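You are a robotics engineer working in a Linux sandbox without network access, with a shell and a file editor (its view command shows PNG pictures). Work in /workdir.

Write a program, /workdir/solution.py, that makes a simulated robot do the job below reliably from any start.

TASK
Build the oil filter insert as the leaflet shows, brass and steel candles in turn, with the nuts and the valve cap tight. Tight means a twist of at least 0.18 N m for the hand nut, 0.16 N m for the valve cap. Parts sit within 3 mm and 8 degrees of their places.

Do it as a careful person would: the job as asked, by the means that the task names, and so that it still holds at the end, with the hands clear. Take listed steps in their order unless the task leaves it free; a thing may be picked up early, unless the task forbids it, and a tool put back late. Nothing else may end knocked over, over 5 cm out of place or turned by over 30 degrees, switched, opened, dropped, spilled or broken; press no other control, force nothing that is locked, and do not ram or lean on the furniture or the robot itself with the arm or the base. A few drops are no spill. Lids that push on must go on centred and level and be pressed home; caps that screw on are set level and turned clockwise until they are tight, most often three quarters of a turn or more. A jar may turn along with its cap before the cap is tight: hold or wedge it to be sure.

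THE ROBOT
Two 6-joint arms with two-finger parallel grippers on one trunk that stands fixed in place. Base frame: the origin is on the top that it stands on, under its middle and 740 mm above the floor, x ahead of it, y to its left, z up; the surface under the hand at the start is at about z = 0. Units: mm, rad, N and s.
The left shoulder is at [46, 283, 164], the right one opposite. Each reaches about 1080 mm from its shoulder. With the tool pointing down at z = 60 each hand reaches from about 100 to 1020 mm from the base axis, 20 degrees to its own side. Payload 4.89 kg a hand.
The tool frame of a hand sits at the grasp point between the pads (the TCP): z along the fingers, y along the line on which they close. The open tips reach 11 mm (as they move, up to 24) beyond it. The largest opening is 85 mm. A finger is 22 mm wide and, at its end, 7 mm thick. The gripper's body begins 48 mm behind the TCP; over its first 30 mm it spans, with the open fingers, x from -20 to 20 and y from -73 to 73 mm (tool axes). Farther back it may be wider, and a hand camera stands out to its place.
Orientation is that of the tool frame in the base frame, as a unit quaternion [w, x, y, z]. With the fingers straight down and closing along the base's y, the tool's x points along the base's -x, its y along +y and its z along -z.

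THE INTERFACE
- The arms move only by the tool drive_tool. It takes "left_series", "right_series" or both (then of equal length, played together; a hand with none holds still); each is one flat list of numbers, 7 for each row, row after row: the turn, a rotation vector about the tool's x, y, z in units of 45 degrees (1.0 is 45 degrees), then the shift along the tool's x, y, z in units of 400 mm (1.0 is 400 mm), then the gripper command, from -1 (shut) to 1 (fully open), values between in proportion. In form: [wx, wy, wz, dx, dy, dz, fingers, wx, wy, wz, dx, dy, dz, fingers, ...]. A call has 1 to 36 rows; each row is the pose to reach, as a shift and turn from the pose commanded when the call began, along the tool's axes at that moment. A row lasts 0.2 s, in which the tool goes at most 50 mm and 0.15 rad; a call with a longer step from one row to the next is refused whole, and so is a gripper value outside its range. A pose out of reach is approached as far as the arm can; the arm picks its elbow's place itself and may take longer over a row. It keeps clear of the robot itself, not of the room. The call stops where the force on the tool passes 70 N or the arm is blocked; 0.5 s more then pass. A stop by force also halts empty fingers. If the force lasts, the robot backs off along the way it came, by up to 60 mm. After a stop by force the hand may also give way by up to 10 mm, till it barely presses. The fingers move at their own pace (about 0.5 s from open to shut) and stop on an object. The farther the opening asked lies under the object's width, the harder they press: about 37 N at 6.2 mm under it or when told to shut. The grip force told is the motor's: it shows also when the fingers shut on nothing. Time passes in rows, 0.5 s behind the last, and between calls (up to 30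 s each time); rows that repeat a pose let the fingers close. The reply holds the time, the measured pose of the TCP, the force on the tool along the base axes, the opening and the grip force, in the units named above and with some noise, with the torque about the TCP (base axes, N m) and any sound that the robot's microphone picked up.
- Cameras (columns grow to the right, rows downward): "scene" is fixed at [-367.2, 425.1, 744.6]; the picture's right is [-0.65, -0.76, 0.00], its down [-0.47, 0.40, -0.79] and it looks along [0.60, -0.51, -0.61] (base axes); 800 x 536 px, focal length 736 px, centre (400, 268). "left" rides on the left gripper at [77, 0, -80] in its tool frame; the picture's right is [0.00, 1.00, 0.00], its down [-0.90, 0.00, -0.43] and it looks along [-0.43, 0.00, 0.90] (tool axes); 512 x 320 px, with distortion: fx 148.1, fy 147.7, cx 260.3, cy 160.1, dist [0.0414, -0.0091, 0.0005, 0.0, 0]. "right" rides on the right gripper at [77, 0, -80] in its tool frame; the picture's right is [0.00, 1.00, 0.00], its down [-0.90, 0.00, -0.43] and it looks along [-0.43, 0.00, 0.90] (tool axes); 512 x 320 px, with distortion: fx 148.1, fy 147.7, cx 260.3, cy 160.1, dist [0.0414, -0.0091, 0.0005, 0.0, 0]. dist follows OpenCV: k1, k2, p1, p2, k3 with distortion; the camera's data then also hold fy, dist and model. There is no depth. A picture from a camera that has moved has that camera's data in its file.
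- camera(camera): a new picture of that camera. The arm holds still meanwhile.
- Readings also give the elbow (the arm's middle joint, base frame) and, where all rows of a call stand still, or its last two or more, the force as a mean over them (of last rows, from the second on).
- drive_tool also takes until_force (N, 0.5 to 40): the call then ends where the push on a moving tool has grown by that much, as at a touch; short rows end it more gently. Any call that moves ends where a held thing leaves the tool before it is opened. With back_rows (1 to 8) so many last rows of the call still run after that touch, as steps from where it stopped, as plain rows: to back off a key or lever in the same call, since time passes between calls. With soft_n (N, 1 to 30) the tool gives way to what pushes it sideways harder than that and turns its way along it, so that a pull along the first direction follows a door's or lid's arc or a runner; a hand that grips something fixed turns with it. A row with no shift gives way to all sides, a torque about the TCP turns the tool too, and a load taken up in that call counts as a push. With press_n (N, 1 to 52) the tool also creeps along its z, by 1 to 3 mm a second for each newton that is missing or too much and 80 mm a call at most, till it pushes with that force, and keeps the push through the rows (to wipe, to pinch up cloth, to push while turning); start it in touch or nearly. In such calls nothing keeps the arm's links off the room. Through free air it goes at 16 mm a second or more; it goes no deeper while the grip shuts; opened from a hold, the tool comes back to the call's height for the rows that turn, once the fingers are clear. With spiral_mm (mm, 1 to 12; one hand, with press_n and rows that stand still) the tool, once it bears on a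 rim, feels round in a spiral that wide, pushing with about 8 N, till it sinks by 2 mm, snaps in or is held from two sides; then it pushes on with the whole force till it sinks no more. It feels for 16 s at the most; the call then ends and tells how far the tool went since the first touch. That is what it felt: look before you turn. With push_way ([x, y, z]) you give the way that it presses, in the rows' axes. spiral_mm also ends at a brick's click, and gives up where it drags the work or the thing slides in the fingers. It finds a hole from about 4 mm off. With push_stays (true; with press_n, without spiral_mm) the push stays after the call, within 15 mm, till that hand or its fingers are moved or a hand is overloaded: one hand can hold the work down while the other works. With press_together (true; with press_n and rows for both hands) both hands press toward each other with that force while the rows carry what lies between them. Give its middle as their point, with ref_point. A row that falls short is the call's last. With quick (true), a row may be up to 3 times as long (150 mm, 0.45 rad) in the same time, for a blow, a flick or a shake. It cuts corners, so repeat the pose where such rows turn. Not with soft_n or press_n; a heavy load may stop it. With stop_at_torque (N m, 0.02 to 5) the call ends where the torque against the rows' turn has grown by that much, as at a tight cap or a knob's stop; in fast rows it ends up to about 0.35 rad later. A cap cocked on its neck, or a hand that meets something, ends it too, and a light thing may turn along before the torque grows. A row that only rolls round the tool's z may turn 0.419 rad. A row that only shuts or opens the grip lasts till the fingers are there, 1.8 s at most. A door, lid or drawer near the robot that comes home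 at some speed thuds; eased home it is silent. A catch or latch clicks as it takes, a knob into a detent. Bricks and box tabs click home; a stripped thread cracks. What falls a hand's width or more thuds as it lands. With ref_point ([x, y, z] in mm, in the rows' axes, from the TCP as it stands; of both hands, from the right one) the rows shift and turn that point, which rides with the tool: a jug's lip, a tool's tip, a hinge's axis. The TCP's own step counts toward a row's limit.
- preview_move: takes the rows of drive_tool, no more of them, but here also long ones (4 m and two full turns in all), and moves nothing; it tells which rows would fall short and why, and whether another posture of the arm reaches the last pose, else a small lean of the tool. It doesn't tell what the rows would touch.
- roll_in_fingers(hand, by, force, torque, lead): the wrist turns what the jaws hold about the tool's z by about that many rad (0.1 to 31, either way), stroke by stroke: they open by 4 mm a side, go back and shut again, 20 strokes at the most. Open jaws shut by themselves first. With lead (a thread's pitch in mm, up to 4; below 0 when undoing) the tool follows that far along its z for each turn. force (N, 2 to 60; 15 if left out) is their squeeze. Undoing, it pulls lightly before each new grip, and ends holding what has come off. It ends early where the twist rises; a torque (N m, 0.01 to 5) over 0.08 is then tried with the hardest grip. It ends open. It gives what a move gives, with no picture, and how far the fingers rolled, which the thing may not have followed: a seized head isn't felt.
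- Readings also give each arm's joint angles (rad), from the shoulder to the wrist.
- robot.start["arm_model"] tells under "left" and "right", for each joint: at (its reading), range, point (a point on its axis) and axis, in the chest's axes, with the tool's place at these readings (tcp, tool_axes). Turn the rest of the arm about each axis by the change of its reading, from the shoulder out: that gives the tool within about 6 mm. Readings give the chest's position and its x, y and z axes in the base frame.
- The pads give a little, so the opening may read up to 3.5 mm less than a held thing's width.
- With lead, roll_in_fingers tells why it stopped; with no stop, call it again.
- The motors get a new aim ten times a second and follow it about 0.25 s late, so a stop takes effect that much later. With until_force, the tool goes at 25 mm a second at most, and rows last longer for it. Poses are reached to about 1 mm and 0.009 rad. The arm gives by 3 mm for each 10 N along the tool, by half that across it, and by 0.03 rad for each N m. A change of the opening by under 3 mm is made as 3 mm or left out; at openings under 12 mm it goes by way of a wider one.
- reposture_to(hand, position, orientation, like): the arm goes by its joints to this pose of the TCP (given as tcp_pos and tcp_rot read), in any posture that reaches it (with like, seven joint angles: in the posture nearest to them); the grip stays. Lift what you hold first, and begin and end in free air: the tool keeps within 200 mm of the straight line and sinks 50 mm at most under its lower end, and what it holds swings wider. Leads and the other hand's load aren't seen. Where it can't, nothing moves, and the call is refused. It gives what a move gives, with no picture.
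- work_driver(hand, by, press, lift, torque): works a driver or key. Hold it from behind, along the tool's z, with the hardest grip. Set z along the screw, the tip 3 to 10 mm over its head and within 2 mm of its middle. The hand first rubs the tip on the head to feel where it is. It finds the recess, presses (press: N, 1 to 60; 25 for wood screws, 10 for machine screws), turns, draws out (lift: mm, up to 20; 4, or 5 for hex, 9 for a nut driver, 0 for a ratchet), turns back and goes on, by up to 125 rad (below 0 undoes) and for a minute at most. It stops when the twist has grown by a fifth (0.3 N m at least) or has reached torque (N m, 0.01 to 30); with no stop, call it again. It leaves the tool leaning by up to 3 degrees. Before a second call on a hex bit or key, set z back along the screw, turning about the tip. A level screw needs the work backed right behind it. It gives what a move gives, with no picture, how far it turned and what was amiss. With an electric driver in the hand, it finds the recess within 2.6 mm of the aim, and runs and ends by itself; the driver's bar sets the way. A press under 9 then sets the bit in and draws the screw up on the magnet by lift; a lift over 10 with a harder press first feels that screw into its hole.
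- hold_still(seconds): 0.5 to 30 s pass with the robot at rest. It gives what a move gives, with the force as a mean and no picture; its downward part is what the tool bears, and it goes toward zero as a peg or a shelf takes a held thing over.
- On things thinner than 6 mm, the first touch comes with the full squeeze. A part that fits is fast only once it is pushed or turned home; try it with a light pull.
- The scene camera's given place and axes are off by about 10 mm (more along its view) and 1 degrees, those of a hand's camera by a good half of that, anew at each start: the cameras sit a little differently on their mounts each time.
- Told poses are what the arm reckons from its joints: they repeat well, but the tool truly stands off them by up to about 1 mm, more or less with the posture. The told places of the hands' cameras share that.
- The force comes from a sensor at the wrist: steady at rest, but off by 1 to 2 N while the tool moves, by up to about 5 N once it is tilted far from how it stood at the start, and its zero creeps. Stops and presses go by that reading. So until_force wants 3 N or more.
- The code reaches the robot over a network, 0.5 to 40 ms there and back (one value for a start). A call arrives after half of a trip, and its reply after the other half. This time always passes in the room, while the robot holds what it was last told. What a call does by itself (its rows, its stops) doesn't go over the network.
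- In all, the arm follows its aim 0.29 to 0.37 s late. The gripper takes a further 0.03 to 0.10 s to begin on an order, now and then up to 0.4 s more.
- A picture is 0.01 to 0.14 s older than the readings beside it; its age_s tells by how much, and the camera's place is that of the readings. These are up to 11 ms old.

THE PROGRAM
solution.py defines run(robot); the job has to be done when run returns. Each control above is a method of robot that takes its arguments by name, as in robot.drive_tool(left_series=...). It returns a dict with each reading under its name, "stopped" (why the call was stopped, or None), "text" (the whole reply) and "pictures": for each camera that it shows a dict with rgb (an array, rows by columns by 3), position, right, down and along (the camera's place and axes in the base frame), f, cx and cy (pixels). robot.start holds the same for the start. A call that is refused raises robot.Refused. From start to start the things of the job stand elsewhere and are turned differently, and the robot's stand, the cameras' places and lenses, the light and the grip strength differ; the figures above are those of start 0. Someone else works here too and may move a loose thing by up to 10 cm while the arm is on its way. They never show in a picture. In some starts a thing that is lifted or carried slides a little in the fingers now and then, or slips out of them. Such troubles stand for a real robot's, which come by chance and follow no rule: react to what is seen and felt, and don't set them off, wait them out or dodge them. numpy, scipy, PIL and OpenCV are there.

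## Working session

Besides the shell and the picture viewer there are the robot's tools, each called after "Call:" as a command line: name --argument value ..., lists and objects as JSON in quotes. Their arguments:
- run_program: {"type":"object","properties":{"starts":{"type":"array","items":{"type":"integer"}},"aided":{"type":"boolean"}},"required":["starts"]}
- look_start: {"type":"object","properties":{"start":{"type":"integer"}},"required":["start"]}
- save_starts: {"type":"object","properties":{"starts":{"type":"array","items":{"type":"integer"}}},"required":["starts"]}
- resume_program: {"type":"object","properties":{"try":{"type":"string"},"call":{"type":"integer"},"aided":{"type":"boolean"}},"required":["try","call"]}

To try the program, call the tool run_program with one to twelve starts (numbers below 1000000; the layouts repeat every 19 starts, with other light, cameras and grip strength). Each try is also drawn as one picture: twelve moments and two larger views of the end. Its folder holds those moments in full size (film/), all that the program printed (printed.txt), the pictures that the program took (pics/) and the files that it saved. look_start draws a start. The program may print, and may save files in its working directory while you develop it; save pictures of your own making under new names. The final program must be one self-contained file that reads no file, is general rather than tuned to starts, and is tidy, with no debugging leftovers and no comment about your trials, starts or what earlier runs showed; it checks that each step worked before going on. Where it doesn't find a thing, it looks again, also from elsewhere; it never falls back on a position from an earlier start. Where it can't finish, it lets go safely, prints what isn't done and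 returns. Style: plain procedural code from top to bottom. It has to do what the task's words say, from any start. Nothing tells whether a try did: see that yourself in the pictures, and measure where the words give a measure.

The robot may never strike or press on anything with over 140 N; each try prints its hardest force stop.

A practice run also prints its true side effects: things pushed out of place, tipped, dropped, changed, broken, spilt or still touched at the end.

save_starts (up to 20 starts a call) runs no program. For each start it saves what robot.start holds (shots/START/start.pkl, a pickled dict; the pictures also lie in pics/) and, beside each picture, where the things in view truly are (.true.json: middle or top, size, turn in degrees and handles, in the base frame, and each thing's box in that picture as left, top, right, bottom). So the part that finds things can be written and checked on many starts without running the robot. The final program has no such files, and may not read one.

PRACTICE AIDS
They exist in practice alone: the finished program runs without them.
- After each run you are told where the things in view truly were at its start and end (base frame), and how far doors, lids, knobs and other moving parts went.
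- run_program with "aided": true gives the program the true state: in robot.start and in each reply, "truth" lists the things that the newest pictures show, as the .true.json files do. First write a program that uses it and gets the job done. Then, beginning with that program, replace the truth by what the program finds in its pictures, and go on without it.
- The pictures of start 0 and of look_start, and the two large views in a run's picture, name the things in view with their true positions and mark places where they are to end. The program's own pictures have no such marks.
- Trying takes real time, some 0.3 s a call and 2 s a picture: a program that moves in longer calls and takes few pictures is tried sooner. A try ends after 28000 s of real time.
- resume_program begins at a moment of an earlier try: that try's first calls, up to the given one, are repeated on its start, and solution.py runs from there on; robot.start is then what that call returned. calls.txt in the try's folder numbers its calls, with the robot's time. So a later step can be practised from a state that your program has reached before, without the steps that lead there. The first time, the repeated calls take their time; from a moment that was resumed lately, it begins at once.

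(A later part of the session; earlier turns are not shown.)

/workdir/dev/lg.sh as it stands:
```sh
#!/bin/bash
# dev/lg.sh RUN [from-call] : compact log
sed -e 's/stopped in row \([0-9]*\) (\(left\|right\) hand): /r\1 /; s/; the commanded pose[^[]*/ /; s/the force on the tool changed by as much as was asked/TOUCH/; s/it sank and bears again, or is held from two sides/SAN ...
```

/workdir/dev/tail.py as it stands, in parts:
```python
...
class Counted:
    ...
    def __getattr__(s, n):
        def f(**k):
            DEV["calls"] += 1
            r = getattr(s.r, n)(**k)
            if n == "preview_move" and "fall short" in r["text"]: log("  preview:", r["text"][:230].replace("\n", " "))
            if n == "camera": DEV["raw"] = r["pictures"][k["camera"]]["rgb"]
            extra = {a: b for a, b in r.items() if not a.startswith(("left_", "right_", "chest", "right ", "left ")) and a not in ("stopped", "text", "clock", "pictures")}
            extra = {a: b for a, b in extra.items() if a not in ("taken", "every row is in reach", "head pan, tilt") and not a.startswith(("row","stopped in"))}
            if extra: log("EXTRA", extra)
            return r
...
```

Call:
run_program --starts '[0,1,3,4,6,8]' --aided true

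```text
start 0: the program ran to its end; ended at 171 s after 102 calls; force stops 0; side effects: none; picture: runs/028_start0/film.png
truly, at the start (base frame, mm): filter base middle [309.0, -119.0, 63.0], turned -96.0 degrees; magnet core middle [448.0, -292.0, 35.0], turned 142.0 degrees; brass filter candle middle [232.0, 3.0, 50.0], turned -91.0 degrees; steel filter candle middle [307.0, -290.0, 50.0], turned -99.0 degrees; brass filter candle middle [312.0, 20.0, 50.0], turned -65.0 degrees; steel filter candle middle [244.0, -238.0, 50.0], turned -105.0 degrees; brass filter candle middle [401.0, -8.0, 50.0], turned -94.0 degrees; steel filter candle middle [378.0, -308.0, 50.0], turned -68.0 degrees; spacer tube middle [508.0, -26.0, 39.0], turned -118.0 degrees; thick washer middle [455.0, -104.0, 16.0], turned -93.0 degrees; spacer tube middle [300.0, 65.0, 39.0], turned -61.0 degrees; thick washer middle [452.0, -159.0, 16.0], turned -93.0 degrees; spacer tube middle [325.0, 232.0, 39.0], turned -96.0 degrees; thick washer middle [449.0, -213.0, 16.0], turned -93.0 degrees; filter top plate middle [256.0, -448.0, 17.0], turned 154.0 degrees; valve poppet middle [186.0, 13.0, 8.0], turned -67.0 degrees
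truly, at the end (base frame, mm): filter base middle [309.0, -119.0, 63.0], turned -96.0 degrees; magnet core middle [448.0, -292.0, 35.0], turned 142.0 degrees; brass filter candle middle [232.0, 3.0, 50.0], turned -91.0 degrees; steel filter candle middle [307.0, -290.0, 50.0], turned -99.0 degrees; brass filter candle middle [312.0, 20.0, 50.0], turned -65.0 degrees; steel filter candle middle [244.0, -238.0, 50.0], turned -105.0 degrees; brass filter candle middle [401.0, -8.0, 50.0], turned -94.0 degrees; steel filter candle middle [378.0, -308.0, 50.0], turned -68.0 degrees; spacer tube middle [508.0, -26.0, 39.0], turned -118.0 degrees; thick washer middle [455.0, -104.0, 16.0], turned -93.0 degrees; spacer tube middle [300.0, 65.0, 39.0], turned -61.0 degrees; thick washer middle [452.0, -159.0, 16.0], turned -93.0 degrees; spacer tube middle [325.0, 232.0, 39.0], turned -96.0 degrees; thick washer middle [449.0, -213.0, 16.0], turned -93.0 degrees; filter top plate middle [256.0, -448.0, 17.0], turned 154.0 degrees; valve poppet middle [421.0, 240.0, 8.0], turned -60.0 degrees
[]

start 1: the program ran to its end; ended at 1600 s after 1201 calls; force stops 0; side effects: none; picture: runs/028_start1/film.png
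truly, at the start (base frame, mm): filter base middle [315.0, -125.0, 63.0], turned -92.0 degrees; magnet core middle [442.0, -328.0, 35.0], turned -25.0 degrees; brass filter candle middle [321.0, 41.0, 50.0], turned -96.0 degrees; steel filter candle middle [168.0, -228.0, 50.0], turned -120.0 degrees; brass filter candle middle [347.0, -14.0, 50.0], turned -89.0 degrees; steel filter candle middle [311.0, -252.0, 50.0], turned -102.0 degrees; brass filter candle middle [371.0, 43.0, 50.0], turned -103.0 degrees; steel filter candle middle [378.0, -261.0, 50.0], turned -96.0 degrees; spacer tube middle [480.0, 71.0, 39.0], turned -98.0 degrees; thick washer middle [460.0, -9.0, 16.0], turned -87.0 degrees; spacer tube middle [499.0, 134.0, 39.0], turned -104.0 degrees; thick washer middle [462.0, -64.0, 16.0], turned -87.0 degrees; spacer tube middle [357.0, 106.0, 39.0], turned -84.0 degrees; thick washer middle [465.0, -119.0, 16.0], turned -87.0 degrees; filter top plate middle [287.0, -375.0, 17.0], turned -91.0 degrees; valve poppet middle [614.0, 79.0, 8.0], turned 114.0 degrees
truly, at the end (base frame, mm): filter base middle [315.0, -125.0, 63.0], turned -92.0 degrees; magnet core middle [442.0, -328.0, 35.0], turned -25.0 degrees; brass filter candle middle [321.0, 41.0, 50.0], turned -96.0 degrees; steel filter candle middle [168.0, -228.0, 50.0], turned -120.0 degrees; brass filter candle middle [347.0, -14.0, 50.0], turned -89.0 degrees; steel filter candle middle [311.0, -252.0, 50.0], turned -102.0 degrees; brass filter candle middle [371.0, 43.0, 50.0], turned -103.0 degrees; steel filter candle middle [378.0, -261.0, 50.0], turned -96.0 degrees; spacer tube middle [480.0, 71.0, 39.0], turned -98.0 degrees; thick washer middle [460.0, -9.0, 16.0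], turned -87.0 degrees; spacer tube middle [499.0, 134.0, 39.0], turned -104.0 degrees; spacer tube middle [357.0, 106.0, 39.0], turned -84.0 degrees; thick washer middle [465.0, -119.0, 16.0], turned -87.0 degrees; filter top plate middle [287.0, -375.0, 17.0], turned -91.0 degrees; valve poppet middle [393.0, 481.0, 8.0], turned -7.0 degrees; valve spring middle [320.0, 200.0, 10.0], turned -33.0 degrees
['X', None, 0, None, None, None, 0]

start 3: the program ran to its end; ended at 2477 s after 1738 calls; force stops 0; side effects: cf cap on the floor; picture: runs/028_start3/film.png
truly, at the start (base frame, mm): filter base middle [282.0, -138.0, 63.0], turned -91.0 degrees; magnet core middle [443.0, -393.0, 35.0], turned -163.0 degrees; brass filter candle middle [121.0, -124.0, 50.0], turned -117.0 degrees; steel filter candle middle [238.0, -274.0, 50.0], turned -111.0 degrees; brass filter candle middle [275.0, -28.0, 50.0], turned -60.0 degrees; steel filter candle middle [309.0, -289.0, 50.0], turned -67.0 degrees; brass filter candle middle [387.0, 44.0, 50.0], turned -81.0 degrees; steel filter candle middle [352.0, -272.0, 50.0], turned -93.0 degrees; spacer tube middle [454.0, 52.0, 39.0], turned -114.0 degrees; thick washer middle [433.0, -105.0, 16.0], turned -82.0 degrees; spacer tube middle [313.0, 177.0, 39.0], turned -74.0 degrees; thick washer middle [441.0, -159.0, 16.0], turned -82.0 degrees; spacer tube middle [478.0, 93.0, 39.0], turned -82.0 degrees; thick washer middle [448.0, -214.0, 16.0], turned -82.0 degrees; filter top plate middle [303.0, -435.0, 17.0], turned -25.0 degrees; valve poppet middle [311.0, 242.0, 8.0], turned -58.0 degrees
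truly, at the end (base frame, mm): filter base middle [282.0, -138.0, 63.0], turned -91.0 degrees; magnet core middle [443.0, -393.0, 35.0], turned -163.0 degrees; brass filter candle middle [121.0, -124.0, 50.0], turned -117.0 degrees; steel filter candle middle [238.0, -274.0, 50.0], turned -111.0 degrees; brass filter candle middle [275.0, -28.0, 50.0], turned -60.0 degrees; steel filter candle middle [309.0, -289.0, 50.0], turned -67.0 degrees; brass filter candle middle [387.0, 44.0, 50.0], turned -81.0 degrees; steel filter candle middle [352.0, -272.0, 50.0], turned -93.0 degrees; spacer tube middle [454.0, 52.0, 39.0], turned -114.0 degrees; thick washer middle [433.0, -105.0, 16.0], turned -82.0 degrees; spacer tube middle [313.0, 177.0, 39.0], turned -74.0 degrees; thick washer middle [441.0, 200.0, 2.0], turned -167.0 degrees; spacer tube middle [478.0, 93.0, 39.0], turned -82.0 degrees; thick washer middle [448.0, -214.0, 16.0], turned -82.0 degrees; filter top plate middle [303.0, -435.0, 17.0], turned -25.0 degrees; valve poppet middle [180.0, -20.0, 8.0], turned 117.0 degrees
[0, 'X', 180, 'X', 0, None, 180, 0]

start 4: the program ran to its end; ended at 2261 s after 1557 calls; force stops 0; side effects: none; picture: runs/028_start4/film.png
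truly, at the start (base frame, mm): filter base middle [332.0, -110.0, 63.0], turned -92.0 degrees; magnet core middle [469.0, -304.0, 35.0], turned -77.0 degrees; brass filter candle middle [209.0, -90.0, 50.0], turned -72.0 degrees; steel filter candle middle [216.0, -133.0, 50.0], turned -71.0 degrees; brass filter candle middle [318.0, 7.0, 50.0], turned -93.0 degrees; steel filter candle middle [183.0, -185.0, 50.0], turned -66.0 degrees; brass filter candle middle [376.0, 0.0, 50.0], turned -61.0 degrees; steel filter candle middle [356.0, -274.0, 50.0], turned -122.0 degrees; spacer tube middle [517.0, 52.0, 39.0], turned -54.0 degrees; thick washer middle [462.0, -59.0, 16.0], turned -90.0 degrees; spacer tube middle [455.0, 108.0, 39.0], turned -71.0 degrees; thick washer middle [462.0, -114.0, 16.0], turned -90.0 degrees; spacer tube middle [312.0, 174.0, 39.0], turned -87.0 degrees; thick washer middle [462.0, -169.0, 16.0], turned -90.0 degrees; filter top plate middle [341.0, -394.0, 17.0], turned 11.0 degrees; valve poppet middle [453.0, 177.0, 8.0], turned 114.0 degrees
truly, at the end (base frame, mm): filter base middle [332.0, -110.0, 63.0], turned -92.0 degrees; magnet core middle [469.0, -304.0, 35.0], turned -77.0 degrees; brass filter candle middle [209.0, -90.0, 50.0], turned -72.0 degrees; steel filter candle middle [216.0, -133.0, 50.0], turned -71.0 degrees; brass filter candle middle [318.0, 7.0, 50.0], turned -93.0 degrees; steel filter candle middle [183.0, -185.0, 50.0], turned -66.0 degrees; brass filter candle middle [376.0, 0.0, 50.0], turned -61.0 degrees; steel filter candle middle [356.0, -274.0, 50.0], turned -122.0 degrees; spacer tube middle [517.0, 52.0, 39.0], turned -54.0 degrees; thick washer middle [240.0, 60.0, 2.0], turned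 -115.0 degrees; spacer tube middle [455.0, 108.0, 39.0], turned -71.0 degrees; thick washer middle [462.0, -114.0, 16.0], turned -90.0 degrees; spacer tube middle [312.0, 174.0, 39.0], turned -87.0 degrees; thick washer middle [462.0, -169.0, 16.0], turned -90.0 degrees; filter top plate middle [341.0, -394.0, 17.0], turned 11.0 degrees; valve poppet middle [460.0, 400.0, 8.0], turned -56.0 degrees
[1, 'X', 0, None, 1, None, 180, 0]

start 6: the program ran to its end; ended at 1580 s after 1218 calls; force stops 0; side effects: cf poppet on the floor; picture: runs/028_start6/film.png
truly, at the start (base frame, mm): filter base middle [281.0, -145.0, 63.0], turned 93.0 degrees; magnet core middle [401.0, -330.0, 35.0], turned -30.0 degrees; brass filter candle middle [139.0, -122.0, 50.0], turned -70.0 degrees; steel filter candle middle [144.0, -198.0, 50.0], turned -88.0 degrees; brass filter candle middle [341.0, 30.0, 50.0], turned -107.0 degrees; steel filter candle middle [397.0, -193.0, 50.0], turned -108.0 degrees; brass filter candle middle [275.0, 70.0, 50.0], turned -84.0 degrees; steel filter candle middle [343.0, -280.0, 50.0], turned -74.0 degrees; spacer tube middle [528.0, 21.0, 39.0], turned -67.0 degrees; thick washer middle [464.0, -55.0, 16.0], turned -93.0 degrees; spacer tube middle [326.0, 148.0, 39.0], turned -123.0 degrees; thick washer middle [462.0, -110.0, 16.0], turned -93.0 degrees; spacer tube middle [350.0, 81.0, 39.0], turned -92.0 degrees; thick washer middle [459.0, -165.0, 16.0], turned -93.0 degrees; filter top plate middle [256.0, -399.0, 17.0], turned 13.0 degrees; valve poppet middle [477.0, 237.0, 8.0], turned 19.0 degrees
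truly, at the end (base frame, mm): 
[0, None, 180, 'X', 'X', None, None, 180]

start 8: the program ran to its end; ended at 1412 s after 1102 calls; force stops 0; side effects: cf poppet on the floor; picture: runs/028_start8/film.png
truly, at the start (base frame, mm): filter base middle [283.0, -122.0, 63.0], turned -92.0 degrees; magnet core middle [447.0, -296.0, 35.0], turned 61.0 degrees; brass filter candle middle [237.0, -4.0, 50.0], turned -111.0 degrees; steel filter candle middle [240.0, -259.0, 50.0], turned -122.0 degrees; brass filter candle middle [301.0, 20.0, 50.0], turned -71.0 degrees; steel filter candle middle [304.0, -250.0, 50.0], turned -69.0 degrees; brass filter candle middle [299.0, 65.0, 50.0], turned -65.0 degrees; steel filter candle middle [317.0, -300.0, 50.0], turned -94.0 degrees; spacer tube middle [391.0, 96.0, 39.0], turned -97.0 degrees; thick washer middle [414.0, -106.0, 16.0], turned -83.0 degrees; spacer tube middle [453.0, 133.0, 39.0], turned -71.0 degrees; thick washer middle [420.0, -161.0, 16.0], turned -83.0 degrees; spacer tube middle [366.0, 220.0, 39.0], turned -80.0 degrees; thick washer middle [427.0, -215.0, 16.0], turned -83.0 degrees; filter top plate middle [261.0, -429.0, 17.0], turned 117.0 degrees; valve poppet middle [291.0, 135.0, 8.0], turned -2.0 degrees
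truly, at the end (base frame, mm): filter base middle [283.0, -122.0, 63.0], turned -92.0 degrees; magnet core middle [447.0, -296.0, 35.0], turned 61.0 degrees; brass filter candle middle [237.0, -4.0, 50.0], turned -111.0 degrees; steel filter candle middle [240.0, -259.0, 50.0], turned -122.0 degrees; brass filter candle middle [301.0, 20.0, 50.0], turned -71.0 degrees; steel filter candle middle [304.0, -250.0, 50.0], turned -69.0 degrees; brass filter candle middle [299.0, 65.0, 50.0], turned -65.0 degrees; steel filter candle middle [317.0, -300.0, 50.0], turned -94.0 degrees; spacer tube middle [391.0, 96.0, 39.0], turned -97.0 degrees; thick washer middle [414.0, -106.0, 16.0], turned -83.0 degrees; spacer tube middle [453.0, 133.0, 39.0], turned -71.0 degrees; spacer tube middle [366.0, 220.0, 39.0], turned -80.0 degrees; thick washer middle [427.0, -215.0, 16.0], turned -83.0 degrees; filter top plate middle [261.0, -429.0, 17.0], turned 117.0 degrees; valve spring middle [440.0, 299.0, 10.0], turned 147.0 degrees; hand nut middle [374.0, 52.0, 7.0], turned -74.0 degrees
['X', None, 180, None, None, None, 180]
```

```bash
cd /workdir; for s in 0 1 3 4 6 8; do echo "=== $s"; W=170 dev/lg.sh 028_start$s | grep -E "RESULT|DROP |CRASH|Error" ; done; grep -A12 CRASH runs/028_start0/log.txt | tail -8; grep -A22 CRASH runs/028_start1/log.txt | tail -8
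```

```text
=== 0
[102] CRASH Traceback (most recent call last):
ValueError: operands could not be broadcast together with shapes (60,2) (82,2) 
=== 1
[115] DROP poppet [380. 360.] {'centre': [394.0, 480.0, 8.0], 'tilt': 90, 'yaw': -5.0}
[343] RESULT poppet FAILED
[355] DROP cap [200. 200.] None
[491] RESULT cap held True None believed [420.1 239.15 163.16] calls 124
[509] DROP washer [480. 400.] {'centre': [460.0, 313.0, 2.0], 'tilt': 0, 'yaw': 17.0}
[533] RESULT washer held True {'centre': [459.0, 313.0, 166.0], 'tilt': 0, 'yaw': 16.0} believed [459.6 312.8 164.53] calls 12
[551] DROP spring [300. 220.] None
[643] RESULT spring held True None believed [319.91 199.39 162.78] calls 80
[821] RESULT poppet no first pick
[846] DROP cap [420. 240.] None
[883] RESULT cap held True None believed [483.69 178.57 163.62] calls 25
[901] DROP nut [360. 420.] None
[925] RESULT nut held True None believed [149.24 60.75 163.41] calls 12
[943] DROP washer [400. 400.] {'centre': [407.0, 454.0, 2.0], 'tilt': 0, 'yaw': 124.0}
[1023] RESULT washer held True {'centre': [460.0, 401.0, 166.0], 'tilt': 0, 'yaw': 113.0} believed [459.77 400.78 164.12] calls 68
[1201] RESULT poppet no first pick
=== 3
[122] DROP poppet [200. 180.] {'centre': [271.0, 235.0, 8.0], 'tilt': 90, 'yaw': -51.0}
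[188] RESULT poppet held True {'centre': [420.0, 240.0, 171.0], 'tilt': 0, 'yaw': 75.0} believed [420.05 239.83 163.14] calls 54
[206] DROP cap [420. 420.] None
[434] RESULT cap FAILED
[446] DROP washer [200. 200.] None
[471] RESULT washer held True {'centre': [129.0, 157.0, 166.0], 'tilt': 180, 'yaw': 155.0} believed [128.77 156.75 163.6 ] calls 13
[490] DROP spring [400. 400.] None
[984] RESULT spring FAILED
[997] DROP poppet [460. 420.] {'centre': [351.0, 339.0, 9.0], 'tilt': 50, 'yaw': 109.0}
[1220] RESULT poppet held True {'centre': [371.0, 311.0, 171.0], 'tilt': 0, 'yaw': -63.0} believed [371.32 310.78 163.02] calls 211
[1398] RESULT cap no first pick
[1410] DROP nut [500. 420.] None
[1447] RESULT nut held True None believed [587.91 377.4 162.87] calls 25
[1465] DROP washer [480. 200.] {'centre': [527.0, 192.0, 2.0], 'tilt': 180, 'yaw': -165.0}
[1489] RESULT washer held True {'centre': [527.0, 192.0, 166.0], 'tilt': 180, 'yaw': -165.0} believed [527.03 192.28 164.69] calls 12
[1507] DROP poppet [360. 300.] {'centre': [438.0, 20.0, 8.0], 'tilt': 180, 'yaw': 98.0}
[1732] RESULT poppet held True {'centre': [179.0, -20.0, 171.0], 'tilt': 0, 'yaw': 127.0} believed [179.15 -20.16 162.47] calls 213
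=== 4
[88] DROP poppet [380. 380.] {'centre': [407.0, 415.0, 8.0], 'tilt': 180, 'yaw': -150.0}
[183] RESULT poppet held True {'centre': [459.0, 400.0, 171.0], 'tilt': 1, 'yaw': 161.0} believed [458.94 399.93 163.18] calls 83
[201] DROP cap [180. 100.] None
[452] RESULT cap FAILED
[464] DROP washer [180. 100.] {'centre': [98.0, 85.0, 2.0], 'tilt': 0, 'yaw': 10.0}
[489] RESULT washer held True {'centre': [97.0, 85.0, 166.0], 'tilt': 0, 'yaw': 11.0} believed [ 96.49 84.55 163.64] calls 13
[534] DROP spring [360. 340.] None
[1017] RESULT spring held True None believed [400.64 199.92 162.56] calls 471
[1035] DROP poppet [500. 400.] {'centre': [576.0, 203.0, 8.0], 'tilt': 90, 'yaw': -170.0}
[1172] RESULT poppet held True {'centre': [461.0, 380.0, 171.0], 'tilt': 1, 'yaw': 170.0} believed [461.71 380.03 162.22] calls 125
[1361] RESULT cap no first pick
[1373] DROP nut [500. 260.] None
[1410] RESULT nut held True None believed [529.15 243.55 162.95] calls 25
[1428] DROP washer [180. 120.] None
[1452] RESULT washer held True {'centre': [258.0, 143.0, 166.0], 'tilt': 180, 'yaw': -112.0} believed [258.11 143.07 163.77] calls 12
[1470] DROP poppet [360. 420.] {'centre': [508.0, 463.0, 8.0], 'tilt': 0, 'yaw': -49.0}
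[1551] RESULT poppet held True {'centre': [508.0, 463.0, 171.0], 'tilt': 0, 'yaw': -50.0} believed [508.18 463.03 162.92] calls 69
=== 6
[88] DROP poppet [480. 340.] {'centre': [392.0, 421.0, 8.0], 'tilt': 180, 'yaw': 100.0}
[181] RESULT poppet held True {'centre': [460.0, 400.0, 171.0], 'tilt': 0, 'yaw': -64.0} believed [460.38 399.46 163.08] calls 81
[199] DROP cap [500. 260.] None
[292] RESULT cap held True None believed [439.12 299.19 163.31] calls 81
[310] DROP washer [180. 120.] {'centre': [255.0, 101.0, 2.0], 'tilt': 180, 'yaw': -19.0}
[348] RESULT washer held True {'centre': [180.0, 100.0, 166.0], 'tilt': 180, 'yaw': -5.0} believed [180.27 100.09 163.47] calls 26
[366] DROP spring [360. 420.] None
[593] RESULT spring FAILED
[606] DROP poppet [360. 420.] None
[834] RESULT poppet FAILED
[860] DROP cap [360. 380.] None
[941] RESULT cap held True None believed [319.02 210.48 163.54] calls 69
[959] DROP nut [440. 400.] None
[996] RESULT nut held True None believed [528.24 336.13 162.83] calls 25
[1014] DROP washer [180. 140.] {'centre': [129.0, 162.0, 2.0], 'tilt': 180, 'yaw': 6.0}
[1039] RESULT washer held True {'centre': [129.0, 163.0, 166.0], 'tilt': 180, 'yaw': 6.0} believed [129.79 162.42 164.64] calls 13
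[1218] RESULT poppet no first pick
=== 8
[88] DROP poppet [460. 400.] {'centre': [269.0, 1146.0, -685.0], 'tilt': 158, 'yaw': -48.0}
[316] RESULT poppet FAILED
[328] DROP cap [200. 160.] None
[408] RESULT cap held True None believed [222.36 -40.2 163.02] calls 68
[426] DROP washer [420. 400.] {'centre': [442.0, 406.0, 2.0], 'tilt': 180, 'yaw': -166.0}
[450] RESULT washer held True {'centre': [441.0, 406.0, 166.0], 'tilt': 180, 'yaw': -167.0} believed [441.5 406.83 164.34] calls 12
[468] DROP spring [500. 260.] None
[505] RESULT spring held True None believed [541.76 300.7 162.72] calls 25
[683] RESULT poppet no first pick
[708] DROP cap [180. 140.] None
[804] RESULT cap held True None believed [ 460.92 -400.24 163.15] calls 84
[856] DROP nut [240. 180.] None
[881] RESULT nut held True None believed [ 95.58 -165.08 163.3 ] calls 13
[900] DROP washer [360. 420.] {'centre': [453.0, 412.0, 2.0], 'tilt': 180, 'yaw': -147.0}
[924] RESULT washer held True {'centre': [452.0, 413.0, 166.0], 'tilt': 180, 'yaw': -147.0} believed [453.25 413.37 163.8 ] calls 12
[1102] RESULT poppet no first pick
    if not any(fetch(robot, kind) for _ in range(4)):
               ~~~~~^^^^^^^^^^^^^
  File "solution.py", line 1510, in fetch
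    if not pick(robot, kind):
           ~~~~^^^^^^^^^^^^^
  File "solution.py", line 1186, in pick
    inspect(robot, part)
    ~~~~~~~^^^^^^^^^^^^^
```

```bash
cd /workdir; grep -A40 CRASH runs/028_start0/log.txt | grep -vE "^\s+[~^]+$" | tail -16; W=170 dev/lg.sh 028_start0 88 102 | head -12; echo; W=190 dev/lg.sh 028_start1 115 343 | grep -v "preview" | head -40
```

```text
    if not pick(robot, kind):
  File "solution.py", line 1186, in pick
    inspect(robot, part)
  File "solution.py", line 1664, in inspect
    _inspect(robot, part)
  File "solution.py", line 948, in inspect
    part.update(fit_attitude(views, part, filter_solids() + loose_solids(part)))
  File "solution.py", line 468, in fit_attitude
    fits = [fit_loose(views, loose_part(kind, place, 0.0, way), solids, reaches) for way in ways]
  File "solution.py", line 459, in fit_loose
    change, support = fit(views, lambda change, view: part_outline(part["kind"], *part_pose(moved(change)), view),
                          np.zeros(3), (5, 5, 8 * (part["way"] is not None)), reaches, solids)
  File "solution.py", line 255, in fit
    columns.append(((project(view, moved[:, :3]) - pixels) * normals).sum(1) / 0.01)
ValueError: operands could not be broadcast together with shapes (60,2) (82,2) 

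[88] EXTRA {'truth': [{'name': 'filter base', 'centre': [309.0, -119.0, 63.0], 'size': [150.0, 152.0, 127.0], 'yaw': -96.0, 'tilt': 0, 'foot_top_z': [0.0, 127.0]}, {'name
[89] EXTRA {'truth': [{'name': 'filter base', 'centre': [309.0, -119.0, 63.0], 'size': [150.0, 152.0, 127.0], 'yaw': -96.0, 'tilt': 0, 'foot_top_z': [0.0, 127.0]}, {'name
[90] EXTRA {'truth': [{'name': 'filter base', 'centre': [309.0, -119.0, 63.0], 'size': [150.0, 152.0, 127.0], 'yaw': -96.0, 'tilt': 0, 'foot_top_z': [0.0, 127.0]}, {'name
[91] EXTRA {'truth': [{'name': 'filter base', 'centre': [309.0, -119.0, 63.0], 'size': [150.0, 152.0, 127.0], 'yaw': -96.0, 'tilt': 0, 'foot_top_z': [0.0, 127.0]}, {'name
[92] EXTRA {'truth': [{'name': 'filter base', 'centre': [309.0, -119.0, 63.0], 'size': [150.0, 152.0, 127.0], 'yaw': -96.0, 'tilt': 0, 'foot_top_z': [0.0, 127.0]}, {'name
[93] EXTRA {'truth': [{'name': 'filter base', 'centre': [309.0, -119.0, 63.0], 'size': [150.0, 152.0, 127.0], 'yaw': -96.0, 'tilt': 0, 'foot_top_z': [0.0, 127.0]}, {'name
[94] EXTRA {'truth': [{'name': 'filter base', 'centre': [309.0, -119.0, 63.0], 'size': [150.0, 152.0, 127.0], 'yaw': -96.0, 'tilt': 0, 'foot_top_z': [0.0, 127.0]}, {'name
[95] EXTRA {'truth': [{'name': 'filter base', 'centre': [309.0, -119.0, 63.0], 'size': [150.0, 152.0, 127.0], 'yaw': -96.0, 'tilt': 0, 'foot_top_z': [0.0, 127.0]}, {'name
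[96] EXTRA {'truth': [{'name': 'filter base', 'centre': [309.0, -119.0, 63.0], 'size': [150.0, 152.0, 127.0], 'yaw': -96.0, 'tilt': 0, 'foot_top_z': [0.0, 127.0]}, {'name
[97] EXTRA {'truth': [{'name': 'filter base', 'centre': [309.0, -119.0, 63.0], 'size': [150.0, 152.0, 127.0], 'yaw': -96.0, 'tilt': 0, 'foot_top_z': [0.0, 127.0]}, {'name
[98] EXTRA {'truth': [{'name': 'filter base', 'centre': [309.0, -119.0, 63.0], 'size': [150.0, 152.0, 127.0], 'yaw': -96.0, 'tilt': 0, 'foot_top_z': [0.0, 127.0]}, {'name
[99] EXTRA {'truth': [{'name': 'filter base', 'centre': [309.0, -119.0, 63.0], 'size': [150.0, 152.0, 127.0], 'yaw': -96.0, 'tilt': 0, 'foot_top_z': [0.0, 127.0]}, {'name

[115] EXTRA {'truth': [{'name': 'filter base', 'centre': [315.0, -125.0, 63.0], 'size': [150.0, 152.0, 127.0], 'yaw': -92.0, 'tilt': 0, 'foot_top_z': [0.0, 127.0]}, {'name': 'magnet core', '
[115] DROP poppet [380. 360.] {'centre': [394.0, 480.0, 8.0], 'tilt': 90, 'yaw': -5.0}
[116] EXTRA {'truth': [{'name': 'filter base', 'centre': [315.0, -125.0, 63.0], 'size': [150.0, 152.0, 127.0], 'yaw': -92.0, 'tilt': 0, 'foot_top_z': [0.0, 127.0]}, {'name': 'magnet core', '
[117] EXTRA {'truth': [{'name': 'filter base', 'centre': [315.0, -125.0, 63.0], 'size': [150.0, 152.0, 127.0], 'yaw': -92.0, 'tilt': 0, 'foot_top_z': [0.0, 127.0]}, {'name': 'magnet core', '
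[118] EXTRA {'truth': [{'name': 'filter base', 'centre': [315.0, -125.0, 63.0], 'size': [150.0, 152.0, 127.0], 'yaw': -92.0, 'tilt': 0, 'foot_top_z': [0.0, 127.0]}, {'name': 'magnet core', '
[119] EXTRA {'truth': [{'name': 'filter base', 'centre': [315.0, -125.0, 63.0], 'size': [150.0, 152.0, 127.0], 'yaw': -92.0, 'tilt': 0, 'foot_top_z': [0.0, 127.0]}, {'name': 'magnet core', '
[120] EXTRA {'truth': [{'name': 'filter base', 'centre': [315.0, -125.0, 63.0], 'size': [150.0, 152.0, 127.0], 'yaw': -92.0, 'tilt': 0, 'foot_top_z': [0.0, 127.0]}, {'name': 'magnet core', '
[121] EXTRA {'truth': [{'name': 'filter base', 'centre': [315.0, -125.0, 63.0], 'size': [150.0, 152.0, 127.0], 'yaw': -92.0, 'tilt': 0, 'foot_top_z': [0.0, 127.0]}, {'name': 'magnet core', '
[122] EXTRA {'truth': [{'name': 'filter base', 'centre': [315.0, -125.0, 63.0], 'size': [150.0, 152.0, 127.0], 'yaw': -92.0, 'tilt': 0, 'foot_top_z': [0.0, 127.0]}, {'name': 'magnet core', '
[123] EXTRA {'truth': [{'name': 'filter base', 'centre': [315.0, -125.0, 63.0], 'size': [150.0, 152.0, 127.0], 'yaw': -92.0, 'tilt': 0, 'foot_top_z': [0.0, 127.0]}, {'name': 'magnet core', '
[124] EXTRA {'truth': [{'name': 'filter base', 'centre': [315.0, -125.0, 63.0], 'size': [150.0, 152.0, 127.0], 'yaw': -92.0, 'tilt': 0, 'foot_top_z': [0.0, 127.0]}, {'name': 'magnet core', '
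[125] EXTRA {'truth': [{'name': 'filter base', 'centre': [315.0, -125.0, 63.0], 'size': [150.0, 152.0, 127.0], 'yaw': -92.0, 'tilt': 0, 'foot_top_z': [0.0, 127.0]}, {'name': 'magnet core', '
[126] EXTRA {'truth': [{'name': 'filter base', 'centre': [315.0, -125.0, 63.0], 'size': [150.0, 152.0, 127.0], 'yaw': -92.0, 'tilt': 0, 'foot_top_z': [0.0, 127.0]}, {'name': 'magnet core', '
[127] EXTRA {'truth': [{'name': 'filter base', 'centre': [315.0, -125.0, 63.0], 'size': [150.0, 152.0, 127.0], 'yaw': -92.0, 'tilt': 0, 'foot_top_z': [0.0, 127.0]}, {'name': 'magnet core', '
[127] stock: missing {'poppet': 1}
[128] EXTRA {'truth': [{'name': 'filter base', 'centre': [315.0, -125.0, 63.0], 'size': [150.0, 152.0, 127.0], 'yaw': -92.0, 'tilt': 0, 'foot_top_z': [0.0, 127.0]}, {'name': 'magnet core', '
[129] EXTRA {'truth': [{'name': 'filter base', 'centre': [315.0, -125.0, 63.0], 'size': [150.0, 152.0, 127.0], 'yaw': -92.0, 'tilt': 0, 'foot_top_z': [0.0, 127.0]}, {'name': 'magnet core', '
[130] EXTRA {'truth': [{'name': 'filter base', 'centre': [315.0, -125.0, 63.0], 'size': [150.0, 152.0, 127.0], 'yaw': -92.0, 'tilt': 0, 'foot_top_z': [0.0, 127.0]}, {'name': 'magnet core', '
[131] EXTRA {'truth': [{'name': 'filter base', 'centre': [315.0, -125.0, 63.0], 'size': [150.0, 152.0, 127.0], 'yaw': -92.0, 'tilt': 0, 'foot_top_z': [0.0, 127.0]}, {'name': 'magnet core', '
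[132] EXTRA {'truth': [{'name': 'filter base', 'centre': [315.0, -125.0, 63.0], 'size': [150.0, 152.0, 127.0], 'yaw': -92.0, 'tilt': 0, 'foot_top_z': [0.0, 127.0]}, {'name': 'magnet core', '
[133] EXTRA {'truth': [{'name': 'filter base', 'centre': [315.0, -125.0, 63.0], 'size': [150.0, 152.0, 127.0], 'yaw': -92.0, 'tilt': 0, 'foot_top_z': [0.0, 127.0]}, {'name': 'magnet core', '
[134] EXTRA {'truth': [{'name': 'filter base', 'centre': [315.0, -125.0, 63.0], 'size': [150.0, 152.0, 127.0], 'yaw': -92.0, 'tilt': 0, 'foot_top_z': [0.0, 127.0]}, {'name': 'magnet core', '
[135] EXTRA {'truth': [{'name': 'filter base', 'centre': [315.0, -125.0, 63.0], 'size': [150.0, 152.0, 127.0], 'yaw': -92.0, 'tilt': 0, 'foot_top_z': [0.0, 127.0]}, {'name': 'magnet core', '
[136] EXTRA {'truth': [{'name': 'filter base', 'centre': [315.0, -125.0, 63.0], 'size': [150.0, 152.0, 127.0], 'yaw': -92.0, 'tilt': 0, 'foot_top_z': [0.0, 127.0]}, {'name': 'magnet core', '
[137] EXTRA {'truth': [{'name': 'filter base', 'centre': [315.0, -125.0, 63.0], 'size': [150.0, 152.0, 127.0], 'yaw': -92.0, 'tilt': 0, 'foot_top_z': [0.0, 127.0]}, {'name': 'magnet core', '
[138] EXTRA {'truth': [{'name': 'filter base', 'centre': [315.0, -125.0, 63.0], 'size': [150.0, 152.0, 127.0], 'yaw': -92.0, 'tilt': 0, 'foot_top_z': [0.0, 127.0]}, {'name': 'magnet core', '
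[139] EXTRA {'truth': [{'name': 'filter base', 'centre': [315.0, -125.0, 63.0], 'size': [150.0, 152.0, 127.0], 'yaw': -92.0, 'tilt': 0, 'foot_top_z': [0.0, 127.0]}, {'name': 'magnet core', '
[140] EXTRA {'truth': [{'name': 'filter base', 'centre': [315.0, -125.0, 63.0], 'size': [150.0, 152.0, 127.0], 'yaw': -92.0, 'tilt': 0, 'foot_top_z': [0.0, 127.0]}, {'name': 'magnet core', '
[141] EXTRA {'truth': [{'name': 'filter base', 'centre': [315.0, -125.0, 63.0], 'size': [150.0, 152.0, 127.0], 'yaw': -92.0, 'tilt': 0, 'foot_top_z': [0.0, 127.0]}, {'name': 'magnet core', '
[142] EXTRA {'truth': [{'name': 'filter base', 'centre': [315.0, -125.0, 63.0], 'size': [150.0, 152.0, 127.0], 'yaw': -92.0, 'tilt': 0, 'foot_top_z': [0.0, 127.0]}, {'name': 'magnet core', '
[143] EXTRA {'truth': [{'name': 'filter base', 'centre': [315.0, -125.0, 63.0], 'size': [150.0, 152.0, 127.0], 'yaw': -92.0, 'tilt': 0, 'foot_top_z': [0.0, 127.0]}, {'name': 'magnet core', '
[144] EXTRA {'truth': [{'name': 'filter base', 'centre': [315.0, -125.0, 63.0], 'size': [150.0, 152.0, 127.0], 'yaw': -92.0, 'tilt': 0, 'foot_top_z': [0.0, 127.0]}, {'name': 'magnet core', '
[145] EXTRA {'truth': [{'name': 'filter base', 'centre': [315.0, -125.0, 63.0], 'size': [150.0, 152.0, 127.0], 'yaw': -92.0, 'tilt': 0, 'foot_top_z': [0.0, 127.0]}, {'name': 'magnet core', '
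[146] EXTRA {'truth': [{'name': 'filter base', 'centre': [315.0, -125.0, 63.0], 'size': [150.0, 152.0, 127.0], 'yaw': -92.0, 'tilt': 0, 'foot_top_z': [0.0, 127.0]}, {'name': 'magnet core', '
[147] EXTRA {'truth': [{'name': 'filter base', 'centre': [315.0, -125.0, 63.0], 'size': [150.0, 152.0, 127.0], 'yaw': -92.0, 'tilt': 0, 'foot_top_z': [0.0, 127.0]}, {'name': 'magnet core', '
[148] EXTRA {'truth': [{'name': 'filter base', 'centre': [315.0, -125.0, 63.0], 'size': [150.0, 152.0, 127.0], 'yaw': -92.0, 'tilt': 0, 'foot_top_z': [0.0, 127.0]}, {'name': 'magnet core', '
[149] EXTRA {'truth': [{'name': 'filter base', 'centre': [315.0, -125.0, 63.0], 'size': [150.0, 152.0, 127.0], 'yaw': -92.0, 'tilt': 0, 'foot_top_z': [0.0, 127.0]}, {'name': 'magnet core', '
[150] EXTRA {'truth': [{'name': 'filter base', 'centre': [315.0, -125.0, 63.0], 'size': [150.0, 152.0, 127.0], 'yaw': -92.0, 'tilt': 0, 'foot_top_z': [0.0, 127.0]}, {'name': 'magnet core', '
[151] EXTRA {'truth': [{'name': 'filter base', 'centre': [315.0, -125.0, 63.0], 'size': [150.0, 152.0, 127.0], 'yaw': -92.0, 'tilt': 0, 'foot_top_z': [0.0, 127.0]}, {'name': 'magnet core', '
[152] EXTRA {'truth': [{'name': 'filter base', 'centre': [315.0, -125.0, 63.0], 'size': [150.0, 152.0, 127.0], 'yaw': -92.0, 'tilt': 0, 'foot_top_z': [0.0, 127.0]}, {'name': 'magnet core', '
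```

```bash
cd /workdir; sed -i "s/EXTRA \\\\{'(stops so far|/EXTRA \\\\{'(truth|stops so far|/" dev/lg.sh; sed -i 's/if a not in ("taken", /if a not in ("truth", "taken", /' dev/tail.py; cat > dev/dl.sh <<'E'
#!/bin/bash
W=${W:-150} /workdir/dev/lg.sh "$@" | grep -vE "preview|no room|EXTRA|  shut|stop (left|right)" | sed -e "s/'kind': //; s/'place': array//; s/'rest': 0.0, //; s/np.float64//g; s/np.False_/False/; s/np.True_/True/; s/'doubt': [A-Za-z]*//; s/\(\.[0-9][0-9]\)[0-9]*/\1/g"
E
chmod +x dev/dl.sh; echo "== 1"; dev/dl.sh 028_start1 115 343 | head -8; echo "== 3 cap"; dev/dl.sh 028_start3 206 434 | head -8;  echo "== 3 spring"; dev/dl.sh 028_start3 490 984 | head -36
```

```text
== 1
[115] DROP poppet [380. 360.] {'centre': [394.0, 480.0, 8.0], 'tilt': 90, 'yaw': -5.0}
[127] stock: missing {'poppet': 1}
[171] stock: missing {'poppet': 1}
[171] NO GRASP poppet
[214] stock: missing {'poppet': 1}
[214] NO GRASP poppet
[257] stock: missing {'poppet': 1}
[257] NO GRASP poppet
== 3 cap
[206] DROP cap [420. 420.] None
[218] stock: missing {'cap': 1}
[262] stock: missing {'cap': 1}
[262] NO GRASP cap
[305] stock: missing {'cap': 1}
[305] NO GRASP cap
[348] stock: missing {'cap': 1}
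[348] NO GRASP cap
== 3 spring
[490] DROP spring [400. 400.] None
[502] stock: missing {'spring': 1, 'cap': 1}
[545] found spring [272.88 368.67] 0.00 179.42 0.50
[545] stock: missing {'cap': 1}
[558] attitude spring [(None, (0.29)), (175, (0.59)), (174, (0.56)), (176, (0.56)), (177, (0.52))]
[558] inspected {'spring', ([273.32, 369.21]), 'way': (174.71), 'flipped': False, 
[559] TRUTH inspected None
[561] grasp spring [273.32 369.21] 174.72 right [-5.28 0. 0. ] 28.00 score 10.30 refused 0
[563] seen [-2.39 -1.85] 177.02 0.77
[565] seen [2.55 1.6 ] 174.34 0.63
[567] shut 15.60 26.80 [-10.19 0. 18.08]
[575] set down {'spring', ([240., 60.]), 'way': (384.40), 'flipped': False, } [2
[590] attitude spring [(None, (0.22)), (205, (0.71)), (204, (0.67)), (25, (0.57)), (192, (0.46))]
[590] inspected {'spring', ([244.07, 59.03]), 'way': (205.04), 'flipped': False, 
[591] TRUTH inspected None
[592] grasp spring [244.07 59.03] 205.05 right [25.05 0. 0. ] 28.00 score 12.76 refused 0
[594] seen [ 0.35 -0.64] 209.17 0.62
[596] seen [-1.07 -0.49] 217.37 0.57
[598] shut 15.60 26.90 [-10.56 0. 18.6 ]
[605] set down {'spring', ([240., 60.]), 'way': (384.40), 'flipped': False, } [2
[620] attitude spring [(None, (0.35)), (28, (0.65)), (204, (0.62)), (29, (0.59)), (18, (0.56))]
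[620] inspected {'spring', ([238.95, 59.17]), 'way': (27.60), 'flipped': False, 
[621] TRUTH inspected None
[622] grasp spring [238.95 59.17] 27.60 right [27.6 0. 0. ] 28.00 score 12.96 refused 0
[624] seen [2.31 1.81] 28.56 0.89
[626] seen [-0.23 -0.91] 25.65 0.87
[628] shut 15.10 26.80 [ 9.55 0. 18.59]
[633] set down {'spring', ([240., 60.]), 'way': (24.40), 'flipped': False, } [2
[648] attitude spring [(None, (0.33)), (203, (0.67)), (215, (0.57)), (14, (0.44)), (13, (0.44))]
[648] inspected {'spring', ([239.89, 60.36]), 'way': (203.33), 'flipped': False, 
[649] TRUTH inspected None
[650] grasp spring [239.89 60.36] 203.34 right [203.34 0. 0. ] 28.00 score 12.89 refused 0
[652] seen [2.02 0.95] 202.61 0.71
[654] seen [1.09 0.65] 201.74 0.72
[656] shut 15.60 27.10 [ 9.54 -0. 17.98]
[662] set down {'spring', ([240., 60.]), 'way': (24.40), 'flipped': False, } [2
```

```bash
cd /workdir; echo "== 4 cap"; dev/dl.sh 028_start4 201 452 | head -14;  echo "== 6 spring"; dev/dl.sh 028_start6 366 593 | head -5; echo "== 3 poppet"; dev/dl.sh 028_start3 997 1220 | grep -v seen | head -40;  echo "== 3 poppet b"; dev/dl.sh 028_start3 1507 1732 | grep -v seen| head -40
```

```text
== 4 cap
[201] DROP cap [180. 100.] None
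[213] stock: missing {'cap': 1}
[256] found cap [243.39 -80.33] 0.00 None 0.80
[256] stock: missing {}
[268] attitude cap stand 0.88 flip 0.47 ring 0.26
[268] attitude cap [(None, (0.88)), (80, (0.42)), (93, (0.39)), (142, (0.39)), (260, (0.37))]
[268] inspected {'cap', ([243.74, -79.94]), 'way': None, 'flipped': False, }
[269] TRUTH inspected None
[272] grasp cap [243.74 -79.94] None left [4.64 0. 0. ] 45.60 score -1.23 refused 0
[274] seen [-0.19 -0.52] None 0.82
[276] seen [0.82 0.98] None 0.96
[277] PICK FAILED False 45.60
[292] found cap [243.37 -79.92] 0.00 None 0.82
[292] stock: missing {}
== 6 spring
[366] DROP spring [360. 420.] None
[378] stock: missing {'spring': 1}
[421] stock: missing {'spring': 1}
[421] NO GRASP spring
[464] stock: missing {'spring': 1}
== 3 poppet
[997] DROP poppet [460. 420.] {'centre': [351.0, 339.0, 9.0], 'tilt': 50, 'yaw': 109.0}
[1009] stock: missing {'poppet': 1, 'cap': 1}
[1052] found poppet [349.36 338.4 ] 0.00 None 0.48
[1052] stock: missing {'cap': 1}
[1065] attitude poppet stand 0.32 flip 0.28 ring 0.23
[1065] attitude poppet [(None, (0.32)), (118, (0.42)), (121, (0.4)), (111, (0.4)), (279, (0.38))]
[1065] inspected {'poppet', ([352.7 , 339.38]), 'way': (117.64), 'flipped': False, 
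[1066] TRUTH inspected {'centre': [351.0, 339.0, 9.0], 'tilt': 50, 'yaw': 109.0}
[1067] grasp poppet [352.7 339.38] 117.65 left [117.65 0. 0. ] 28.00 score 14.10 refused 0
[1073] PICK FAILED True 20.00
[1088] found poppet [353.23 341.74] 0.00 None 0.60
[1088] stock: missing {'cap': 1}
[1100] attitude poppet stand 0.31 flip 0.27 ring 0.21
[1100] attitude poppet [(None, (0.31)), (286, (0.34)), (277, (0.34)), (114, (0.34)), (303, (0.34))]
[1100] inspected {'poppet', ([353.33, 342.76]), 'way': (285.69), 'flipped': False, 
[1101] TRUTH inspected {'centre': [352.0, 341.0, 9.0], 'tilt': 51, 'yaw': 110.0}
[1102] grasp poppet [353.33 342.76] 285.69 left [-74.31 55. 0. ] 28.00 score 0.94 refused 0
[1109] PICK FAILED True 18.50
[1124] found poppet [354.02 343.47] 0.00 None 0.60
[1124] stock: missing {'cap': 1}
[1136] attitude poppet stand 0.31 flip 0.23 ring 0.24
[1136] attitude poppet [(None, (0.31)), (107, (0.49)), (115, (0.46)), (111, (0.45)), (124, (0.42))]
[1136] inspected {'poppet', ([355.08, 343.22]), 'way': (107.47), 'flipped': False, 
[1137] TRUTH inspected {'centre': [353.0, 343.0, 9.0], 'tilt': 51, 'yaw': 104.0}
[1138] grasp poppet [355.08 343.22] 107.47 left [-72.53 0. 0. ] 28.00 score 14.10 refused 0
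[1144] PICK FAILED True 20.00
[1159] found poppet [355.32 344.25] 0.00 None 0.59
[1159] stock: missing {'cap': 1}
[1171] attitude poppet stand 0.31 flip 0.26 ring 0.18
[1171] attitude poppet [(None, (0.31)), (112, (0.46)), (115, (0.43)), (120, (0.42)), (280, (0.4))]
[1171] inspected {'poppet', ([356.1 , 343.69]), 'way': (112.33), 'flipped': False, 
[1172] TRUTH inspected {'centre': [354.0, 344.0, 9.0], 'tilt': 51, 'yaw': 104.0}
[1173] grasp poppet [356.1 343.69] 112.34 left [112.34 55. 0. ] 28.00 score -1.71 refused 0
[1180] PICK FAILED True 0.00
[1195] found poppet [370.75 310.46] 0.00 None 0.86
[1195] stock: missing {'cap': 1}
[1207] attitude poppet stand 0.80 flip 0.32 ring 0.30
[1207] attitude poppet [(None, (0.8)), (45, (0.43)), (42, (0.43)), (53, (0.39)), (248, (0.39))]
[1207] inspected {'poppet', ([370.91, 310.48]), 'way': None, 'flipped': False, }
[1208] TRUTH inspected {'centre': [371.0, 311.0, 8.0], 'tilt': 0, 'yaw': -63.0}
== 3 poppet b
[1507] DROP poppet [360. 300.] {'centre': [438.0, 20.0, 8.0], 'tilt': 180, 'yaw': 98.0}
[1519] stock: missing {'poppet': 1, 'cap': 1}
[1562] found poppet [438.08 20.08] 0.00 None 0.65
[1562] stock: missing {'cap': 1}
[1574] attitude poppet stand 0.46 flip 0.68 ring 0.62
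[1574] attitude poppet [(None, (0.68)), (293, (0.48)), (272, (0.47)), (166, (0.47)), (161, (0.46))]
[1574] inspected {'poppet', ([438.51, 20.06]), 'way': None, 'flipped': True, }
[1575] TRUTH inspected {'centre': [438.0, 20.0, 8.0], 'tilt': 180, 'yaw': 98.0}
[1576] grasp poppet [438.51 20.06] None right [-93.95 55. 0. ] 28.00 score -0.13 refused 0
[1582] PICK FAILED False 28.30
[1597] found poppet [437.84 19.32] 0.00 None 0.73
[1597] stock: missing {'cap': 1}
[1609] attitude poppet stand 0.45 flip 0.63 ring 0.67
[1609] attitude poppet [(None, (0.63)), (262, (0.47)), (345, (0.47)), (-3, (0.46)), (9, (0.46))]
[1609] inspected {'poppet', ([438.54, 20.07]), 'way': None, 'flipped': True, }
[1610] TRUTH inspected {'centre': [438.0, 20.0, 8.0], 'tilt': 180, 'yaw': 98.0}
[1611] grasp poppet [438.54 20.07] None right [26.05 0. 0. ] 28.00 score -0.78 refused 0
[1617] shut 16.10 26.80 [-0.48 -0. 13.7 ]
[1621] set down {'poppet', ([180., -20.]), 'way': None, 'flipped': True, } [179.54 -20.2 29.7 24.7
[1636] attitude poppet stand 0.41 flip 0.76 ring 0.61
[1636] attitude poppet [(None, (0.76)), (108, (0.53)), (18, (0.51)), (103, (0.51)), (278, (0.5))]
[1636] inspected {'poppet', ([179.51, -19.65]), 'way': None, 'flipped': True, }
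[1637] TRUTH inspected {'centre': [179.0, -20.0, 8.0], 'tilt': 180, 'yaw': 96.0}
[1638] grasp poppet [179.51 -19.65] None right [74.82 55. 0. ] 28.00 score 1.89 refused 0
[1644] shut 16.10 26.90 [ 2.42 -0. 18.49]
[1649] set down {'poppet', ([200., 140.]), 'way': (62.64), 'flipped': False, } [
[1664] attitude poppet stand 0.32 flip 0.30 ring 0.31
[1664] attitude poppet [(None, (0.32)), (63, (0.77)), (62, (0.76)), (63, (0.75)), (64, (0.75))]
[1664] inspected {'poppet', ([203.76, 137.83]), 'way': (63.26), 'flipped': False, 
[1665] TRUTH inspected {'centre': [204.0, 138.0, 8.0], 'tilt': 90, 'yaw': -27.0}
[1666] grasp poppet [203.76 137.83] 63.26 right [63.26 0. 0. ] 28.00 score 14.09 refused 0
[1672] shut 15.60 27.20 [ 8.11 -0. 17.89]
[1677] set down {'poppet', ([180., -20.]), 'way': (84.72), 'flipped': False, } [
[1692] attitude poppet stand 0.32 flip 0.32 ring 0.15
[1692] attitude poppet [(None, (0.32)), (82, (0.72)), (84, (0.72)), (83, (0.72)), (88, (0.64))]
[1692] inspected {'poppet', ([180.44, -20.03]), 'way': (81.54), 'flipped': False, 
[1693] TRUTH inspected {'centre': [180.0, -20.0, 8.0], 'tilt': 90, 'yaw': -5.0}
[1694] grasp poppet [180.44 -20.03] 81.55 right [81.55 55. 0. ] 28.00 score 1.34 refused 0
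[1700] shut 15.60 27.20 [ 2.02 -0. 32. ]
[1704] set down {'poppet', ([180., -20.]), 'way': None, 'flipped': False, } [172.82 -4.81 27.31 -6
```

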